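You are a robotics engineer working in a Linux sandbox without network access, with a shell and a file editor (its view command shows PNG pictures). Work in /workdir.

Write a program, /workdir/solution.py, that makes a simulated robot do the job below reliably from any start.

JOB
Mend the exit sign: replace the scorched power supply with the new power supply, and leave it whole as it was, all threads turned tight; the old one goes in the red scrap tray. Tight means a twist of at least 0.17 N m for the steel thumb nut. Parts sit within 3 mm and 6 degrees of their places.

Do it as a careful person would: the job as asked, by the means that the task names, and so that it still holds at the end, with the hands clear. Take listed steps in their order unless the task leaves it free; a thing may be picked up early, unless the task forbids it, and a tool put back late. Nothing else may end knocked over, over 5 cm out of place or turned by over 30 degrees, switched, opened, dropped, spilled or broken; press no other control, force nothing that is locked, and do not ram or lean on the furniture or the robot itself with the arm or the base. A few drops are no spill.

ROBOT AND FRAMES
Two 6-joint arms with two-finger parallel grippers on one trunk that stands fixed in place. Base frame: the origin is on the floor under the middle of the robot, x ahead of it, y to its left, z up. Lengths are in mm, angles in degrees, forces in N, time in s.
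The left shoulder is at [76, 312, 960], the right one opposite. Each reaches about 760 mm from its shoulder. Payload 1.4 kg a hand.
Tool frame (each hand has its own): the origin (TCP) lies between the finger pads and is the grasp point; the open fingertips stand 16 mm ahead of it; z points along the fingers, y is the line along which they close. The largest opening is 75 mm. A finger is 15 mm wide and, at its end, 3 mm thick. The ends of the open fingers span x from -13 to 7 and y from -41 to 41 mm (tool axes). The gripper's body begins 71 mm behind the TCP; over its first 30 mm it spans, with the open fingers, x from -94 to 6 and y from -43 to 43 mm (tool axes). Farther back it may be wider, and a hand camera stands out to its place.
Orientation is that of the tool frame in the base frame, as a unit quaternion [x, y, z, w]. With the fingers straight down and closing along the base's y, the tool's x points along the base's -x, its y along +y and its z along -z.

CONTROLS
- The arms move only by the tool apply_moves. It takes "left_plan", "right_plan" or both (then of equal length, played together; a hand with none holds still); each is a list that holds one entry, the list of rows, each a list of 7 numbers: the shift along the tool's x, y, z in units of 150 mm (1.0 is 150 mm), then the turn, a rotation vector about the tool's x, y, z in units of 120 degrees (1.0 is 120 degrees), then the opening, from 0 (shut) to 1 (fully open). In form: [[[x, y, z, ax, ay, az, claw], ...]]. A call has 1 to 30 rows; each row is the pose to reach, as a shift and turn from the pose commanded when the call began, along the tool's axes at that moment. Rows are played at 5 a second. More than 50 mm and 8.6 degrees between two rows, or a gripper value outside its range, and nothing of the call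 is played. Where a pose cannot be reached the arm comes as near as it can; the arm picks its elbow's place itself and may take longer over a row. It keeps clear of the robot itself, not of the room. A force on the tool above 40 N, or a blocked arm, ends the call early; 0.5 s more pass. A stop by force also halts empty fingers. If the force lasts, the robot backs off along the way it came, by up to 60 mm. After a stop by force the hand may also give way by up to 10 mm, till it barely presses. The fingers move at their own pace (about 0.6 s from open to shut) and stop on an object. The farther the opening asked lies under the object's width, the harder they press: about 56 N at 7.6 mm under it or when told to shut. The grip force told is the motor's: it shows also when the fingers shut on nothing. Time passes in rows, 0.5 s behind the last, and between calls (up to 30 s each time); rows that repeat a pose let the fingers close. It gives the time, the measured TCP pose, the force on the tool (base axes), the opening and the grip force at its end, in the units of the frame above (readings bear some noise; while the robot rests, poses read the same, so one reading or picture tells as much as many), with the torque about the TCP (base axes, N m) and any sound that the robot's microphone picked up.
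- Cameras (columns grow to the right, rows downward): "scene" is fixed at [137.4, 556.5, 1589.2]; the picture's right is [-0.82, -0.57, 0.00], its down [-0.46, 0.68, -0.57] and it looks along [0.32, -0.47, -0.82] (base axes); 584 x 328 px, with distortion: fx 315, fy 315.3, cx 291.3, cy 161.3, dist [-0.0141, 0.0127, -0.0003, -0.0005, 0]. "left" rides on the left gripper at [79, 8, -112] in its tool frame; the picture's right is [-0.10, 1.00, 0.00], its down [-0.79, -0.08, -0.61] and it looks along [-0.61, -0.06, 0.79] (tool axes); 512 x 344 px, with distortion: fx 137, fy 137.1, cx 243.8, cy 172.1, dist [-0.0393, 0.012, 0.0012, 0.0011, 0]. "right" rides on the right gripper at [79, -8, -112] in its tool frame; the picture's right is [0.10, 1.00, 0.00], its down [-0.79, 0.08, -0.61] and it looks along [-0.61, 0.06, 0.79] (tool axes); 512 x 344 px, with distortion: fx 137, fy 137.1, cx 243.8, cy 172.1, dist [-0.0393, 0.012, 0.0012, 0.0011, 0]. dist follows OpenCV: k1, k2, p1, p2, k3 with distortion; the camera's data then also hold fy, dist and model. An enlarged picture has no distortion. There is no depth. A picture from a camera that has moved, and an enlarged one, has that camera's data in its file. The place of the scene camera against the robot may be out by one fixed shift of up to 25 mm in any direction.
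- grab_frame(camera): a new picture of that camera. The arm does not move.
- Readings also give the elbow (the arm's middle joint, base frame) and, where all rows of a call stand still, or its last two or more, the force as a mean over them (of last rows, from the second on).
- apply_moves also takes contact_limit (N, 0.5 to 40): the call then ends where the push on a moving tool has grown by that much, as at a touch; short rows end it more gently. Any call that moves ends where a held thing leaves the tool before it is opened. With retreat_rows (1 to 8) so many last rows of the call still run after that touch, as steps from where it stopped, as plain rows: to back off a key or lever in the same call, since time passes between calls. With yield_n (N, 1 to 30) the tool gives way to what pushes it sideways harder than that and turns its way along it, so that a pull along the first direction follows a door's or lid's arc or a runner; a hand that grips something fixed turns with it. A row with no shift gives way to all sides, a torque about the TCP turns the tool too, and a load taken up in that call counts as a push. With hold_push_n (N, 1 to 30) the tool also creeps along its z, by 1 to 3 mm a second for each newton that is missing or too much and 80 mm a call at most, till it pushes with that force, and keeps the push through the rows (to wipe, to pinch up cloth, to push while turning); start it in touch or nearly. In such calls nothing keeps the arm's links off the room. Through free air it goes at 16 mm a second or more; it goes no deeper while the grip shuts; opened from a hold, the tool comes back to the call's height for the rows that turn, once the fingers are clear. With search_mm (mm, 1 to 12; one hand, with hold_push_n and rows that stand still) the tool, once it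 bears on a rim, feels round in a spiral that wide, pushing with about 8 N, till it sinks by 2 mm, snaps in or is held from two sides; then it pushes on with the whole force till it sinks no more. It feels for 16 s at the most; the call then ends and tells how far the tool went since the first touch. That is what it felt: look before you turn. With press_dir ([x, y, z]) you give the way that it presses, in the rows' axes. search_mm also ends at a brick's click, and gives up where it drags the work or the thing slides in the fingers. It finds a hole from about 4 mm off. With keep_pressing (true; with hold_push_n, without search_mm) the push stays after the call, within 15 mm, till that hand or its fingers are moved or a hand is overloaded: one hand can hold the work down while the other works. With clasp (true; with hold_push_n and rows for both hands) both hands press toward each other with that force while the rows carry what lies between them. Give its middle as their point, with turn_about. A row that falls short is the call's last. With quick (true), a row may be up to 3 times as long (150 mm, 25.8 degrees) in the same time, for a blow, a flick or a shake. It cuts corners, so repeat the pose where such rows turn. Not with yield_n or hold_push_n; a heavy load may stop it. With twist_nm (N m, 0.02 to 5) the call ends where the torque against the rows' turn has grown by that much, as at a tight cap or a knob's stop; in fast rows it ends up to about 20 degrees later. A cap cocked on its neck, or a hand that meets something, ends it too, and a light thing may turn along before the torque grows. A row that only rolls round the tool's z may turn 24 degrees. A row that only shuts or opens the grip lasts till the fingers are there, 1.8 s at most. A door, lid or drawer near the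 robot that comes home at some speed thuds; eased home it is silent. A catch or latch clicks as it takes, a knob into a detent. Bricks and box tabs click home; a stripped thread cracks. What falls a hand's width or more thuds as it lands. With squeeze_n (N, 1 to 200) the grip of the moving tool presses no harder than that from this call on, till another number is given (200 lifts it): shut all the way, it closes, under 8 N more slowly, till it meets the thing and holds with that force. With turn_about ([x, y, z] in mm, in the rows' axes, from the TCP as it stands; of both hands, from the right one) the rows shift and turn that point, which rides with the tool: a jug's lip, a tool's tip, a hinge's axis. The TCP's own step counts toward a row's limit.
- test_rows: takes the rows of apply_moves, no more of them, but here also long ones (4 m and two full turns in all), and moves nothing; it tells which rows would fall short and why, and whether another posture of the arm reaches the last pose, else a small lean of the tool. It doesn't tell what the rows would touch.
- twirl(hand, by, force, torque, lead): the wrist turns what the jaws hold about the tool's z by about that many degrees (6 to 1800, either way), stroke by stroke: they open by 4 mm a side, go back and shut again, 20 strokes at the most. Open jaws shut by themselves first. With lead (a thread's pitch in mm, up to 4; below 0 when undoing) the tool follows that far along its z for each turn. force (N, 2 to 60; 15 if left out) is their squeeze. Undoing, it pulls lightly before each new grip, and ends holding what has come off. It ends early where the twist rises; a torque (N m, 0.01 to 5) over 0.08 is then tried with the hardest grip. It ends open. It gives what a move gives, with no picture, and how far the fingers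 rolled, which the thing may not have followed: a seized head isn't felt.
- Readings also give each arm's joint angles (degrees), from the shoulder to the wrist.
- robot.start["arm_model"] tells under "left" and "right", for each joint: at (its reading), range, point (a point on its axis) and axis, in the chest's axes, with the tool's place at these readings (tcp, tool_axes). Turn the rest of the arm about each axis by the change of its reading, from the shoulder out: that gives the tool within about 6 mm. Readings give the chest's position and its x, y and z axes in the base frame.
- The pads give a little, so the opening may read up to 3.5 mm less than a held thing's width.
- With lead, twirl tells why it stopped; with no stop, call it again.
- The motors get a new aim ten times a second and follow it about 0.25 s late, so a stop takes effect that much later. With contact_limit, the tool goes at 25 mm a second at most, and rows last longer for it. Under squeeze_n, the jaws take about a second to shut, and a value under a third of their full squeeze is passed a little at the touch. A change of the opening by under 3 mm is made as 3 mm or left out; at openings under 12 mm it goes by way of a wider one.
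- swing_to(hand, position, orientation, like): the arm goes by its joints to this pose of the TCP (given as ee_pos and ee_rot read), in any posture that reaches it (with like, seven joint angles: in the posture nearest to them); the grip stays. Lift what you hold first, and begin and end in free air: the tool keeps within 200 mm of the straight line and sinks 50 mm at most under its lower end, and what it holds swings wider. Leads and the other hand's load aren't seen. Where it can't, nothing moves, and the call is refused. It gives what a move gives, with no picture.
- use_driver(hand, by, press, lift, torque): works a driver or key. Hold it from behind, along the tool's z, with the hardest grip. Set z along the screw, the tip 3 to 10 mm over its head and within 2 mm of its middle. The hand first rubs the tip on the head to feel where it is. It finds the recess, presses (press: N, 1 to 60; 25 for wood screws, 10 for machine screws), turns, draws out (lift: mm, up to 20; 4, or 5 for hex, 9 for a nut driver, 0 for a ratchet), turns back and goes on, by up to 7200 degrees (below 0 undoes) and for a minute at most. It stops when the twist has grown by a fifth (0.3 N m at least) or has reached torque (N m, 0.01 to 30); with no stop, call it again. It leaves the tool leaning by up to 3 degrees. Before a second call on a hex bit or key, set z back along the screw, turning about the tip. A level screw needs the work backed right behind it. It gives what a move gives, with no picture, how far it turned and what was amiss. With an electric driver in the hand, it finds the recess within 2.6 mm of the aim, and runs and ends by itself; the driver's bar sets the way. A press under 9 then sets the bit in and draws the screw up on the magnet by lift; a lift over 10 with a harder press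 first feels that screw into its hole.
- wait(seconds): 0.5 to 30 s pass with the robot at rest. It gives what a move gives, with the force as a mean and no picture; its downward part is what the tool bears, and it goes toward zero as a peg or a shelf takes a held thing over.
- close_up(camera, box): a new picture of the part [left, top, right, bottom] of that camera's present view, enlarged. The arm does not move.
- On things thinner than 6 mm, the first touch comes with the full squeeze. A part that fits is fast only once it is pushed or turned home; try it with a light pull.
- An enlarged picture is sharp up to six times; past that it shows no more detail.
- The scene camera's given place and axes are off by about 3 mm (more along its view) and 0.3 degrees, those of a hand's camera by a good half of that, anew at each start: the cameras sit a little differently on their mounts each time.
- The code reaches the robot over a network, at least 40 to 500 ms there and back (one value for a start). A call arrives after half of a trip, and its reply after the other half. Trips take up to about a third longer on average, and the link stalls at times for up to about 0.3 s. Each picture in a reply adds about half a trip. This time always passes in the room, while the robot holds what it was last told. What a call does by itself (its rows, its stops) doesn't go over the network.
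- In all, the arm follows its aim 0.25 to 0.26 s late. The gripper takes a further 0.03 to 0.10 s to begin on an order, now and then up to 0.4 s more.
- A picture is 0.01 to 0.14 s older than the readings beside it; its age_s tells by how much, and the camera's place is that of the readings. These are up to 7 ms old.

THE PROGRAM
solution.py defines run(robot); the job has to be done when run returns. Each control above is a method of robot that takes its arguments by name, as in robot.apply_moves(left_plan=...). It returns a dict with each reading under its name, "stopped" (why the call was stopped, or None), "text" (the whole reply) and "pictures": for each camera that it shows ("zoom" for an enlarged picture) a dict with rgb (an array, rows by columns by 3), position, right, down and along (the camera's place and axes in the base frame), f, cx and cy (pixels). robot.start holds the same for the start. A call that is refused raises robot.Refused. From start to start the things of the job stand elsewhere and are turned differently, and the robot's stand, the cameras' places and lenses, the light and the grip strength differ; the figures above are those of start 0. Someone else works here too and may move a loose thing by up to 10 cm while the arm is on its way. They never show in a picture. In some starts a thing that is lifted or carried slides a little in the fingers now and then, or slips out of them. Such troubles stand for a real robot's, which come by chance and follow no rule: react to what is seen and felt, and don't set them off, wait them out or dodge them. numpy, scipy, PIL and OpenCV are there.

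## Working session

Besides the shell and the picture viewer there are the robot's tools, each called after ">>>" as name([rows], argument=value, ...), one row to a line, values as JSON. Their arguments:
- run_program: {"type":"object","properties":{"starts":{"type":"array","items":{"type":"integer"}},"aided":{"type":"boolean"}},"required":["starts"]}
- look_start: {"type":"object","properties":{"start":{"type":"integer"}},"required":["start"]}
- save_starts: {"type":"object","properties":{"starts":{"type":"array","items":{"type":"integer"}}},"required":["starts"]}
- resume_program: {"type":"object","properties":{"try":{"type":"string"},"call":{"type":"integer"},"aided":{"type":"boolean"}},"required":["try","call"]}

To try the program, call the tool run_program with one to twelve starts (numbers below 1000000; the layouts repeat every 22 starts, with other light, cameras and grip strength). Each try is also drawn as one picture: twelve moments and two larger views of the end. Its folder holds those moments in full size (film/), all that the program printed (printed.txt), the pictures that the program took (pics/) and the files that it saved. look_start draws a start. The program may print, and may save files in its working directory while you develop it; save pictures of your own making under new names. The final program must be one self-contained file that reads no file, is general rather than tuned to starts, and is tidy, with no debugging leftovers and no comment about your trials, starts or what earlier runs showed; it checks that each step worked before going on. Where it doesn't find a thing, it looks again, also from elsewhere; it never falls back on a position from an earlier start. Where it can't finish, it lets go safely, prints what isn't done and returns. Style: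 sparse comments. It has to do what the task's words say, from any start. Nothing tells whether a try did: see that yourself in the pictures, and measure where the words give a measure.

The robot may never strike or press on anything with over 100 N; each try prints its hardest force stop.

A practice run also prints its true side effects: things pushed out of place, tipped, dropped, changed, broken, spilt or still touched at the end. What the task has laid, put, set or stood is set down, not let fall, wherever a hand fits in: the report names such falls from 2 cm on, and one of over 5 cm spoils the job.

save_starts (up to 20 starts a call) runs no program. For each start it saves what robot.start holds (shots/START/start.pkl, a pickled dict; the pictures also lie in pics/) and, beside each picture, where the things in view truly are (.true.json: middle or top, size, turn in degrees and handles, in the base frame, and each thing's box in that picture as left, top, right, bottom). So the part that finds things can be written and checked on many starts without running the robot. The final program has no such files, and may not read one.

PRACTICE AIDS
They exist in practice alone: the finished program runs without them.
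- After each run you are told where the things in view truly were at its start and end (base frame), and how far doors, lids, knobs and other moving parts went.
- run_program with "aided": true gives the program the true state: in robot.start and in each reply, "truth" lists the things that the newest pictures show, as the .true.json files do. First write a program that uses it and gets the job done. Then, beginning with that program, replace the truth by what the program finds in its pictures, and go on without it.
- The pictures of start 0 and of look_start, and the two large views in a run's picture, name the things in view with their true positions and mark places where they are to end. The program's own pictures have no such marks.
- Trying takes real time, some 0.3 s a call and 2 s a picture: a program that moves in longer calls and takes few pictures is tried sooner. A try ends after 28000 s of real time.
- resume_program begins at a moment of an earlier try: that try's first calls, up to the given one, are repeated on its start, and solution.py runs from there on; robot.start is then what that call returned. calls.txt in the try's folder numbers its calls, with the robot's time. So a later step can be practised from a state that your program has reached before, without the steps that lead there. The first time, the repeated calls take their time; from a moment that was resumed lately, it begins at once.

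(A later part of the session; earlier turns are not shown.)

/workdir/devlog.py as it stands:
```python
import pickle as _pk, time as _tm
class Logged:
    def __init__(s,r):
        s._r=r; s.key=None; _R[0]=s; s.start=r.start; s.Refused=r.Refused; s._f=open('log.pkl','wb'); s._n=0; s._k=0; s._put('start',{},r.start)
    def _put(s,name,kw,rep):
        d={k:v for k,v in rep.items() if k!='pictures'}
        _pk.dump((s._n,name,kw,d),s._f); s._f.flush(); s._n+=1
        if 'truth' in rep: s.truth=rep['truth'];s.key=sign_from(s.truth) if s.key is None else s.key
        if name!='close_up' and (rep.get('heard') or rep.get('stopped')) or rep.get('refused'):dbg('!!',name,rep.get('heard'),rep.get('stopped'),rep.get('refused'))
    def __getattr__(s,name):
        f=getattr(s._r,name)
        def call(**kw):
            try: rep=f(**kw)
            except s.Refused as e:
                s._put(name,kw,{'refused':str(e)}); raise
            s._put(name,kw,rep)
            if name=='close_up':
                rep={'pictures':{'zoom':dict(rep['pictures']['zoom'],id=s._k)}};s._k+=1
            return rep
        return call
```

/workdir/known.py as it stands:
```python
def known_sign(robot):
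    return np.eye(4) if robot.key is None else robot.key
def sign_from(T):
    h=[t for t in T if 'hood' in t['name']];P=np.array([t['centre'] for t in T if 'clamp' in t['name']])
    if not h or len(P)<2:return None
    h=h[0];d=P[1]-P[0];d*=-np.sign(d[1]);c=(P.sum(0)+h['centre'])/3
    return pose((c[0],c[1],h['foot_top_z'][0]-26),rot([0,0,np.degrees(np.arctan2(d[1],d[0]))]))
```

>>> run_program(starts=[44,45,57,47,48,50,52,53], aided=true)

```text
start 44: the program ran to its end; ended at 1397 s after 447 calls; force stops 0; side effects: none; picture: runs/032_start44/film.png
truly, at the start (base frame, mm): green sign hood middle [508.0, 101.0, 793.0], turned -87.0 degrees; black end clamp middle [502.0, 229.0, 796.0], turned -87.0 degrees; black end clamp middle [513.0, -27.0, 796.0], turned 93.0 degrees; new power supply middle [473.0, 403.0, 761.0], turned -125.0 degrees; steel thumb nut middle [502.0, 235.0, 824.0], turned -87.0 degrees; steel thumb nut middle [514.0, -33.0, 824.0], turned -87.0 degrees; scrap tray top [523.0, -178.0, 753.0], turned -96.0 degrees; blue plug lead middle [368.0, 527.0, 752.0]; red plug lead middle [363.0, 643.0, 752.0]; blue barrel plug middle [456.0, 498.0, 756.0], turned -87.0 degrees; blue barrel plug middle [453.0, 564.0, 756.0], turned -87.0 degrees; red barrel plug middle [451.0, 613.0, 756.0], turned -87.0 degrees; red scrap tray middle [523.0, -178.0, 764.0], turned -96.0 degrees; red barrel plug middle [448.0, 679.0, 756.0], turned -87.0 degrees
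truly, at the end (base frame, mm): green sign hood middle [508.0, 101.0, 793.0], turned -87.0 degrees; black end clamp middle [501.0, 228.0, 796.0], turned -88.0 degrees; black end clamp middle [512.0, -28.0, 796.0], turned 96.0 degrees; new power supply middle [508.0, 101.0, 782.0], turned -87.0 degrees; steel thumb nut middle [502.0, 235.0, 824.0], turned 179.0 degrees; steel thumb nut middle [514.0, -33.0, 824.0], turned -147.0 degrees; scorched power supply middle [521.0, -179.0, 765.0], turned 99.0 degrees; scrap tray top [523.0, -178.0, 753.0], turned -96.0 degrees; red scrap tray middle [523.0, -178.0, 764.0], turned -96.0 degrees; blue barrel plug middle [456.0, 498.0, 756.0], turned -87.0 degrees; blue plug lead middle [368.0, 527.0, 752.0]; exit sign leaflet middle [664.0, 168.0, 898.0], turned -88.0 degrees; blue barrel plug middle [453.0, 564.0, 756.0], turned -87.0 degrees; red barrel plug middle [451.0, 613.0, 756.0], turned -87.0 degrees
done

start 45: the program ran to its end; ended at 1224 s after 392 calls; force stops 0; side effects: none; picture: runs/032_start45/film.png
truly, at the start (base frame, mm): green sign hood middle [512.0, 46.0, 782.0], turned -83.0 degrees; black end clamp middle [497.0, 173.0, 784.0], turned -83.0 degrees; black end clamp middle [527.0, -81.0, 784.0], turned 97.0 degrees; new power supply middle [372.0, 361.0, 750.0], turned -148.0 degrees; steel thumb nut middle [496.0, 179.0, 812.0], turned -83.0 degrees; steel thumb nut middle [528.0, -87.0, 812.0], turned -83.0 degrees; scrap tray top [457.0, -273.0, 742.0], turned -62.0 degrees; blue plug lead middle [342.0, 462.0, 741.0]; red plug lead middle [328.0, 576.0, 741.0]; blue barrel plug middle [424.0, 505.0, 745.0], turned -83.0 degrees; blue barrel plug middle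 [432.0, 439.0, 745.0], turned -83.0 degrees; red barrel plug middle [419.0, 553.0, 745.0], turned -83.0 degrees; red scrap tray middle [457.0, -273.0, 753.0], turned -62.0 degrees; red barrel plug middle [411.0, 619.0, 745.0], turned -83.0 degrees; exit sign leaflet middle [658.0, 46.0, 887.0], turned -82.0 degrees
truly, at the end (base frame, mm): green sign hood middle [512.0, 46.0, 782.0], turned -83.0 degrees; black end clamp middle [496.0, 174.0, 784.0], turned -83.0 degrees; black end clamp middle [528.0, -81.0, 784.0], turned 97.0 degrees; new power supply middle [512.0, 46.0, 771.0], turned -83.0 degrees; steel thumb nut middle [496.0, 179.0, 812.0], turned -108.0 degrees; steel thumb nut middle [528.0, -87.0, 812.0], turned -76.0 degrees; scorched power supply middle [454.0, -272.0, 754.0], turned -121.0 degrees; scrap tray top [457.0, -273.0, 742.0], turned -62.0 degrees; red scrap tray middle [457.0, -273.0, 753.0], turned -62.0 degrees; blue plug lead middle [342.0, 462.0, 741.0]; blue barrel plug middle [432.0, 439.0, 745.0], turned -83.0 degrees; blue barrel plug middle [424.0, 505.0, 745.0], turned -83.0 degrees; red plug lead middle [328.0, 576.0, 741.0]; red barrel plug middle [419.0, 553.0, 745.0], turned -83.0 degrees
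done

start 57: the program ran to its end; ended at 1306 s after 432 calls; force stops 0; side effects: none; picture: runs/032_start57/film.png
truly, at the start (base frame, mm): green sign hood middle [490.0, -260.0, 787.0], turned -131.0 degrees; black end clamp middle [574.0, -163.0, 790.0], turned -131.0 degrees; black end clamp middle [407.0, -357.0, 790.0], turned 49.0 degrees; new power supply middle [403.0, -126.0, 755.0], turned 169.0 degrees; steel thumb nut middle [578.0, -159.0, 818.0], turned -131.0 degrees; steel thumb nut middle [403.0, -362.0, 818.0], turned -131.0 degrees; scrap tray top [224.0, -408.0, 747.0], turned -112.0 degrees; red scrap tray middle [224.0, -408.0, 758.0], turned -112.0 degrees; exit sign leaflet middle [635.0, -309.0, 893.0], turned -129.0 degrees
truly, at the end (base frame, mm): green sign hood middle [490.0, -261.0, 787.0], turned -131.0 degrees; black end clamp middle [573.0, -163.0, 790.0], turned -130.0 degrees; black end clamp middle [406.0, -358.0, 790.0], turned 49.0 degrees; new power supply middle [490.0, -260.0, 777.0], turned -131.0 degrees; steel thumb nut middle [578.0, -159.0, 818.0], turned -110.0 degrees; steel thumb nut middle [403.0, -362.0, 818.0], turned -155.0 degrees; scorched power supply middle [222.0, -409.0, 759.0], turned -127.0 degrees; scrap tray top [224.0, -407.0, 747.0], turned -112.0 degrees; red scrap tray middle [224.0, -407.0, 758.0], turned -112.0 degrees; exit sign leaflet middle [635.0, -309.0, 893.0], turned -129.0 degrees
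done

start 47: the program ran to its end; ended at 1131 s after 362 calls; force stops 0; side effects: none; picture: runs/032_start47/film.png
truly, at the start (base frame, mm): green sign hood middle [484.0, 106.0, 775.0], turned -83.0 degrees; black end clamp middle [470.0, 233.0, 778.0], turned -83.0 degrees; black end clamp middle [499.0, -21.0, 778.0], turned 97.0 degrees; new power supply middle [465.0, 407.0, 743.0], turned 77.0 degrees; steel thumb nut middle [469.0, 239.0, 806.0], turned -83.0 degrees; steel thumb nut middle [500.0, -27.0, 806.0], turned -83.0 degrees; scrap tray top [601.0, -185.0, 735.0], turned -77.0 degrees; blue plug lead middle [315.0, 522.0, 734.0]; blue barrel plug middle [405.0, 499.0, 738.0], turned -83.0 degrees; red plug lead middle [302.0, 636.0, 734.0]; blue barrel plug middle [397.0, 565.0, 738.0], turned -83.0 degrees; red barrel plug middle [392.0, 613.0, 738.0], turned -83.0 degrees; red barrel plug middle [384.0, 679.0, 738.0], turned -83.0 degrees; red scrap tray middle [601.0, -185.0, 746.0], turned -77.0 degrees
truly, at the end (base frame, mm): green sign hood middle [484.0, 107.0, 775.0], turned -83.0 degrees; black end clamp middle [469.0, 234.0, 778.0], turned -83.0 degrees; black end clamp middle [499.0, -21.0, 778.0], turned 100.0 degrees; new power supply middle [484.0, 106.0, 764.0], turned -84.0 degrees; steel thumb nut middle [469.0, 239.0, 806.0], turned -171.0 degrees; steel thumb nut middle [500.0, -27.0, 806.0], turned -61.0 degrees; scorched power supply middle [589.0, -189.0, 747.0], turned -93.0 degrees; scrap tray top [601.0, -185.0, 735.0], turned -77.0 degrees; exit sign leaflet middle [633.0, 208.0, 880.0], turned -84.0 degrees; blue barrel plug middle [405.0, 499.0, 738.0], turned -83.0 degrees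; blue plug lead middle [315.0, 522.0, 734.0]; blue barrel plug middle [397.0, 565.0, 738.0], turned -83.0 degrees; red scrap tray middle [601.0, -185.0, 746.0], turned -77.0 degrees; red barrel plug middle [392.0, 613.0, 738.0], turned -83.0 degrees
done

start 48: the program ran to its end; ended at 1230 s after 397 calls; force stops 0; side effects: none; picture: runs/032_start48/film.png
truly, at the start (base frame, mm): green sign hood middle [509.0, -24.0, 774.0], turned -93.0 degrees; black end clamp middle [515.0, 104.0, 777.0], turned -93.0 degrees; black end clamp middle [503.0, -152.0, 777.0], turned 87.0 degrees; new power supply middle [407.0, 283.0, 742.0], turned 23.0 degrees; steel thumb nut middle [515.0, 110.0, 805.0], turned -93.0 degrees; steel thumb nut middle [502.0, -158.0, 805.0], turned -93.0 degrees; scrap tray top [451.0, -343.0, 734.0], turned -62.0 degrees; blue plug lead middle [410.0, 414.0, 734.0]; red plug lead middle [415.0, 529.0, 734.0]; blue barrel plug middle [498.0, 443.0, 737.0], turned -93.0 degrees; blue barrel plug middle [495.0, 377.0, 737.0], turned -93.0 degrees; red barrel plug middle [500.0, 491.0, 737.0], turned -93.0 degrees; red scrap tray middle [451.0, -343.0, 745.0], turned -62.0 degrees; red barrel plug middle [503.0, 557.0, 737.0], turned -93.0 degrees; exit sign leaflet middle [629.0, -137.0, 880.0], turned -91.0 degrees
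truly, at the end (base frame, mm): green sign hood middle [509.0, -24.0, 774.0], turned -93.0 degrees; black end clamp middle [514.0, 103.0, 777.0], turned -93.0 degrees; black end clamp middle [502.0, -151.0, 777.0], turned 87.0 degrees; new power supply middle [509.0, -24.0, 764.0], turned -93.0 degrees; steel thumb nut middle [515.0, 110.0, 805.0], turned 152.0 degrees; steel thumb nut middle [502.0, -158.0, 805.0], turned -118.0 degrees; scorched power supply middle [449.0, -344.0, 746.0], turned -107.0 degrees; scrap tray top [451.0, -343.0, 734.0], turned -62.0 degrees; red scrap tray middle [451.0, -343.0, 745.0], turned -62.0 degrees; blue plug lead middle [410.0, 414.0, 734.0]; blue barrel plug middle [495.0, 377.0, 737.0], turned -93.0 degrees; blue barrel plug middle [498.0, 443.0, 737.0], turned -93.0 degrees; red plug lead middle [415.0, 529.0, 734.0]; exit sign leaflet middle [629.0, -137.0, 880.0], turned -91.0 degrees; red barrel plug middle [500.0, 491.0, 737.0], turned -93.0 degrees
done

start 50: the program ran to its end; ended at 1182 s after 422 calls; force stops 0; side effects: none; picture: runs/032_start50/film.png
truly, at the start (base frame, mm): green sign hood middle [528.0, 33.0, 780.0], turned -95.0 degrees; black end clamp middle [539.0, 160.0, 782.0], turned -95.0 degrees; black end clamp middle [516.0, -95.0, 782.0], turned 85.0 degrees; new power supply middle [444.0, 377.0, 748.0], turned -14.0 degrees; steel thumb nut middle [539.0, 166.0, 810.0], turned -95.0 degrees; steel thumb nut middle [516.0, -101.0, 810.0], turned -95.0 degrees; scrap tray top [492.0, -290.0, 740.0], turned -64.0 degrees; blue plug lead middle [446.0, 474.0, 739.0]; red plug lead middle [456.0, 589.0, 739.0]; red scrap tray middle [492.0, -290.0, 751.0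], turned -64.0 degrees; blue barrel plug middle [530.0, 434.0, 743.0], turned -95.0 degrees; blue barrel plug middle [535.0, 499.0, 743.0], turned -95.0 degrees; red barrel plug middle [540.0, 548.0, 743.0], turned -95.0 degrees; red barrel plug middle [545.0, 614.0, 743.0], turned -95.0 degrees; exit sign leaflet middle [672.0, 31.0, 885.0], turned -92.0 degrees
truly, at the end (base frame, mm): green sign hood middle [528.0, 33.0, 780.0], turned -95.0 degrees; black end clamp middle [538.0, 161.0, 782.0], turned -94.0 degrees; black end clamp middle [517.0, -94.0, 782.0], turned 85.0 degrees; new power supply middle [528.0, 33.0, 769.0], turned -95.0 degrees; steel thumb nut middle [539.0, 166.0, 810.0], turned 161.0 degrees; steel thumb nut middle [516.0, -101.0, 810.0], turned -96.0 degrees; scorched power supply middle [492.0, -293.0, 752.0], turned -94.0 degrees; scrap tray top [492.0, -290.0, 740.0], turned -64.0 degrees; red scrap tray middle [492.0, -290.0, 751.0], turned -64.0 degrees; blue plug lead middle [446.0, 474.0, 739.0]; blue barrel plug middle [530.0, 434.0, 743.0], turned -95.0 degrees; blue barrel plug middle [535.0, 499.0, 743.0], turned -95.0 degrees; red plug lead middle [456.0, 589.0, 739.0]; red barrel plug middle [540.0, 548.0, 743.0], turned -95.0 degrees
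done

start 52: the program ran to its end; ended at 1311 s after 426 calls; force stops 0; side effects: none; picture: runs/032_start52/film.png
truly, at the start (base frame, mm): green sign hood middle [490.0, 25.0, 784.0], turned -88.0 degrees; black end clamp middle [486.0, 152.0, 786.0], turned -88.0 degrees; black end clamp middle [495.0, -103.0, 786.0], turned 92.0 degrees; new power supply middle [473.0, 255.0, 752.0], turned 179.0 degrees; steel thumb nut middle [485.0, 158.0, 814.0], turned -88.0 degrees; steel thumb nut middle [495.0, -109.0, 814.0], turned -88.0 degrees; scrap tray top [456.0, -286.0, 744.0], turned -110.0 degrees; blue plug lead middle [354.0, 452.0, 743.0]; red plug lead middle [351.0, 568.0, 743.0]; blue barrel plug middle [442.0, 423.0, 747.0], turned -88.0 degrees; blue barrel plug middle [440.0, 489.0, 747.0], turned -88.0 degrees; red scrap tray middle [456.0, -286.0, 755.0], turned -110.0 degrees; red barrel plug middle [438.0, 537.0, 747.0], turned -88.0 degrees; red barrel plug middle [436.0, 603.0, 747.0], turned -88.0 degrees; exit sign leaflet middle [640.0, 65.0, 889.0], turned -91.0 degrees
truly, at the end (base frame, mm): green sign hood middle [490.0, 25.0, 784.0], turned -88.0 degrees; black end clamp middle [485.0, 153.0, 786.0], turned -88.0 degrees; black end clamp middle [494.0, -104.0, 786.0], turned 92.0 degrees; new power supply middle [490.0, 25.0, 773.0], turned -88.0 degrees; steel thumb nut middle [485.0, 158.0, 814.0], turned 157.0 degrees; steel thumb nut middle [495.0, -109.0, 814.0], turned -116.0 degrees; scorched power supply middle [453.0, -288.0, 756.0], turned -95.0 degrees; scrap tray top [456.0, -286.0, 744.0], turned -110.0 degrees; red scrap tray middle [456.0, -286.0, 755.0], turned -110.0 degrees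; blue plug lead middle [354.0, 452.0, 743.0]; blue barrel plug middle [442.0, 423.0, 747.0], turned -88.0 degrees; blue barrel plug middle [440.0, 489.0, 747.0], turned -88.0 degrees; red plug lead middle [351.0, 568.0, 743.0]; exit sign leaflet middle [640.0, 65.0, 889.0], turned -91.0 degrees; red barrel plug middle [436.0, 603.0, 747.0], turned -88.0 degrees
done

start 53: the program ran to its end; ended at 1179 s after 380 calls; force stops 0; side effects: none; picture: runs/032_start53/film.png
truly, at the start (base frame, mm): green sign hood middle [479.0, -38.0, 775.0], turned -91.0 degrees; black end clamp middle [480.0, 90.0, 777.0], turned -91.0 degrees; black end clamp middle [478.0, -166.0, 777.0], turned 89.0 degrees; new power supply middle [557.0, 268.0, 743.0], turned -59.0 degrees; steel thumb nut middle [481.0, 96.0, 805.0], turned -91.0 degrees; steel thumb nut middle [478.0, -172.0, 805.0], turned -91.0 degrees; scrap tray top [425.0, -353.0, 735.0], turned -77.0 degrees; blue plug lead middle [364.0, 396.0, 734.0]; red plug lead middle [365.0, 511.0, 734.0]; blue barrel plug middle [451.0, 428.0, 738.0], turned -91.0 degrees; red scrap tray middle [425.0, -353.0, 746.0], turned -77.0 degrees; red barrel plug middle [451.0, 477.0, 738.0], turned -91.0 degrees; blue barrel plug middle [450.0, 362.0, 738.0], turned -91.0 degrees; exit sign leaflet middle [610.0, -141.0, 880.0], turned -87.0 degrees; red barrel plug middle [452.0, 543.0, 738.0], turned -91.0 degrees
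truly, at the end (base frame, mm): green sign hood middle [479.0, -37.0, 775.0], turned -91.0 degrees; black end clamp middle [480.0, 91.0, 777.0], turned -90.0 degrees; black end clamp middle [477.0, -166.0, 777.0], turned 90.0 degrees; steel thumb nut middle [481.0, 96.0, 805.0], turned 161.0 degrees; steel thumb nut middle [478.0, -172.0, 805.0], turned -100.0 degrees; scorched power supply middle [423.0, -356.0, 747.0], turned -108.0 degrees; scrap tray top [425.0, -353.0, 735.0], turned -77.0 degrees; red scrap tray middle [425.0, -353.0, 746.0], turned -77.0 degrees; blue plug lead middle [364.0, 396.0, 734.0]; blue barrel plug middle [450.0, 362.0, 738.0], turned -91.0 degrees; blue barrel plug middle [451.0, 428.0, 738.0], turned -91.0 degrees; exit sign leaflet middle [614.0, -169.0, 880.0], turned -87.0 degrees; red plug lead middle [365.0, 511.0, 734.0]; red barrel plug middle [451.0, 477.0, 738.0], turned -91.0 degrees
done
```

```bash
cd /workdir && python3 sm.py 032
```

```text
032_start44 taps 5 1 4 1 1 1 | seat 2.2 1.1 0.9 0.7 5.8 6.1 | fin 0.5 1.5 1.3 0.7 0.8 | tight 0.34 0.38 | push 10 18 | label 0.27 | badlooks 0 | low
    [183]pop; [239]snap
032_start45 taps 1 1 1 1 1 2 | seat 1.6 1.1 0.8 0.6 6.3 5.9 | fin 0.9 0.6 0.8 0.8 0.7 | tight 0.46 0.39 | push 10 18 | label 0.25 | badlooks 0 | low
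    [151]pop; [184]snap
032_start47 taps 1 1 1 1 1 1 | seat 0.3 1.5 1.0 0.5 5.8 6.1 | fin 0.3 0.9 0.1 0.7 0.5 | tight 0.4 0.4 | push 10 18 | label -0.29 | badlooks 1 | low
    [147]pop; [169]snap
032_start48 taps 2 1 1 2 7 4 | seat 2.2 2.1 0.8 1.1 6.3 6.2 | fin 1.6 0.7 1.6 0.3 0.5 | tight 0.51 0.42 | push 10 18 | label -0.3 | badlooks 1 | low 212:nut0.55
    [147]pop; [172]snap
032_start50 taps 1 1 1 1 8 1 | seat 0.8 1.6 0.8 0.7 5.8 6.2 | fin 1.2 0.5 1.4 1.1 0.2 1.3 1.1 0.2 1.2 1.0 0.2 1.1 0.3 0.7 | tight 0.46 0.36 | push 10 18 | label -0.14 | badlooks 0 | low 188:nut0.51 196:nut0.51 204:nut0.49 212:nut0.52
    [145]pop; [167]snap; [372]the left thumb nut does not sit in its place; [388]the left thumb nut does not sit in its place; [404]the left thumb nut does not sit in its place
032_start52 taps 1 1 1 1 1 1 5 | seat 2.6 1.0 1.6 0.9 1.4 5.9 6.1 | fin 0.2 0.3 1.1 0.6 0.5 | tight 0.4 0.38 | push 10 18 10 18 26 32 | label 0.04 | badlooks 1 | low
    [147]pop; [179]snap; [182]the new supply does not sit in its place
032_start53 taps 1 1 1 1 2 1 | seat 0.9 1.0 1.1 0.8 6.0 5.9 | fin 0.4 0.6 0.6 0.8 0.2 | tight 0.49 0.42 | push 10 18 26 32 | label -0.24 | badlooks 4 | low
    [147]pop; [171]snap
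032_start57 taps 2 1 2 1 1 3 | seat 1.1 1.3 1.4 1.0 6.0 5.2 | fin 1.5 0.9 0.9 0.6 0.3 | tight 0.41 0.41 | push 10 | label 0.14 | badlooks 3 | low 46:nut0.44 48:nut0.43 56:nut0.56 67:nut0.57 210:nut0.52 212:nut0.42
    [25]the left thumb nut is not where it was; [176]pop; [196]snap; [319]the left thumb nut is not where it was
```

```bash
cd /workdir && wc -l src/*.py && cat mk.sh ex6.py
```

```text
   83 src/a_geom.py
  222 src/b_shapes.py
  190 src/c_vision.py
  262 src/d_arm.py
  214 src/e_bench.py
  154 src/f_plan.py
  341 src/g_job.py
 1466 total
#!/bin/bash
cd /workdir; cat src/*.py dev.py devlog.py known.py "$@" > solution.py; python3 -m py_compile solution.py
def run(robot):
    robot=Logged(robot);t=_tm.process_time()
    if 'CKPT' in globals():J=restore(robot)
    else:J=Job(robot);J.step=0
    try:
        for name,*f in J.steps()[J.step:]:
            J.attempt(*f);J.step+=1;ckpt(f's{J.step}_',J);dbg('DONE',name,'cpu',_tm.process_time()-t,'time',max(a.reply['time'] for a in J.arms))
        print('done')
    except Trouble as e:print(name,e);dbg('FAILED',name,e)
```

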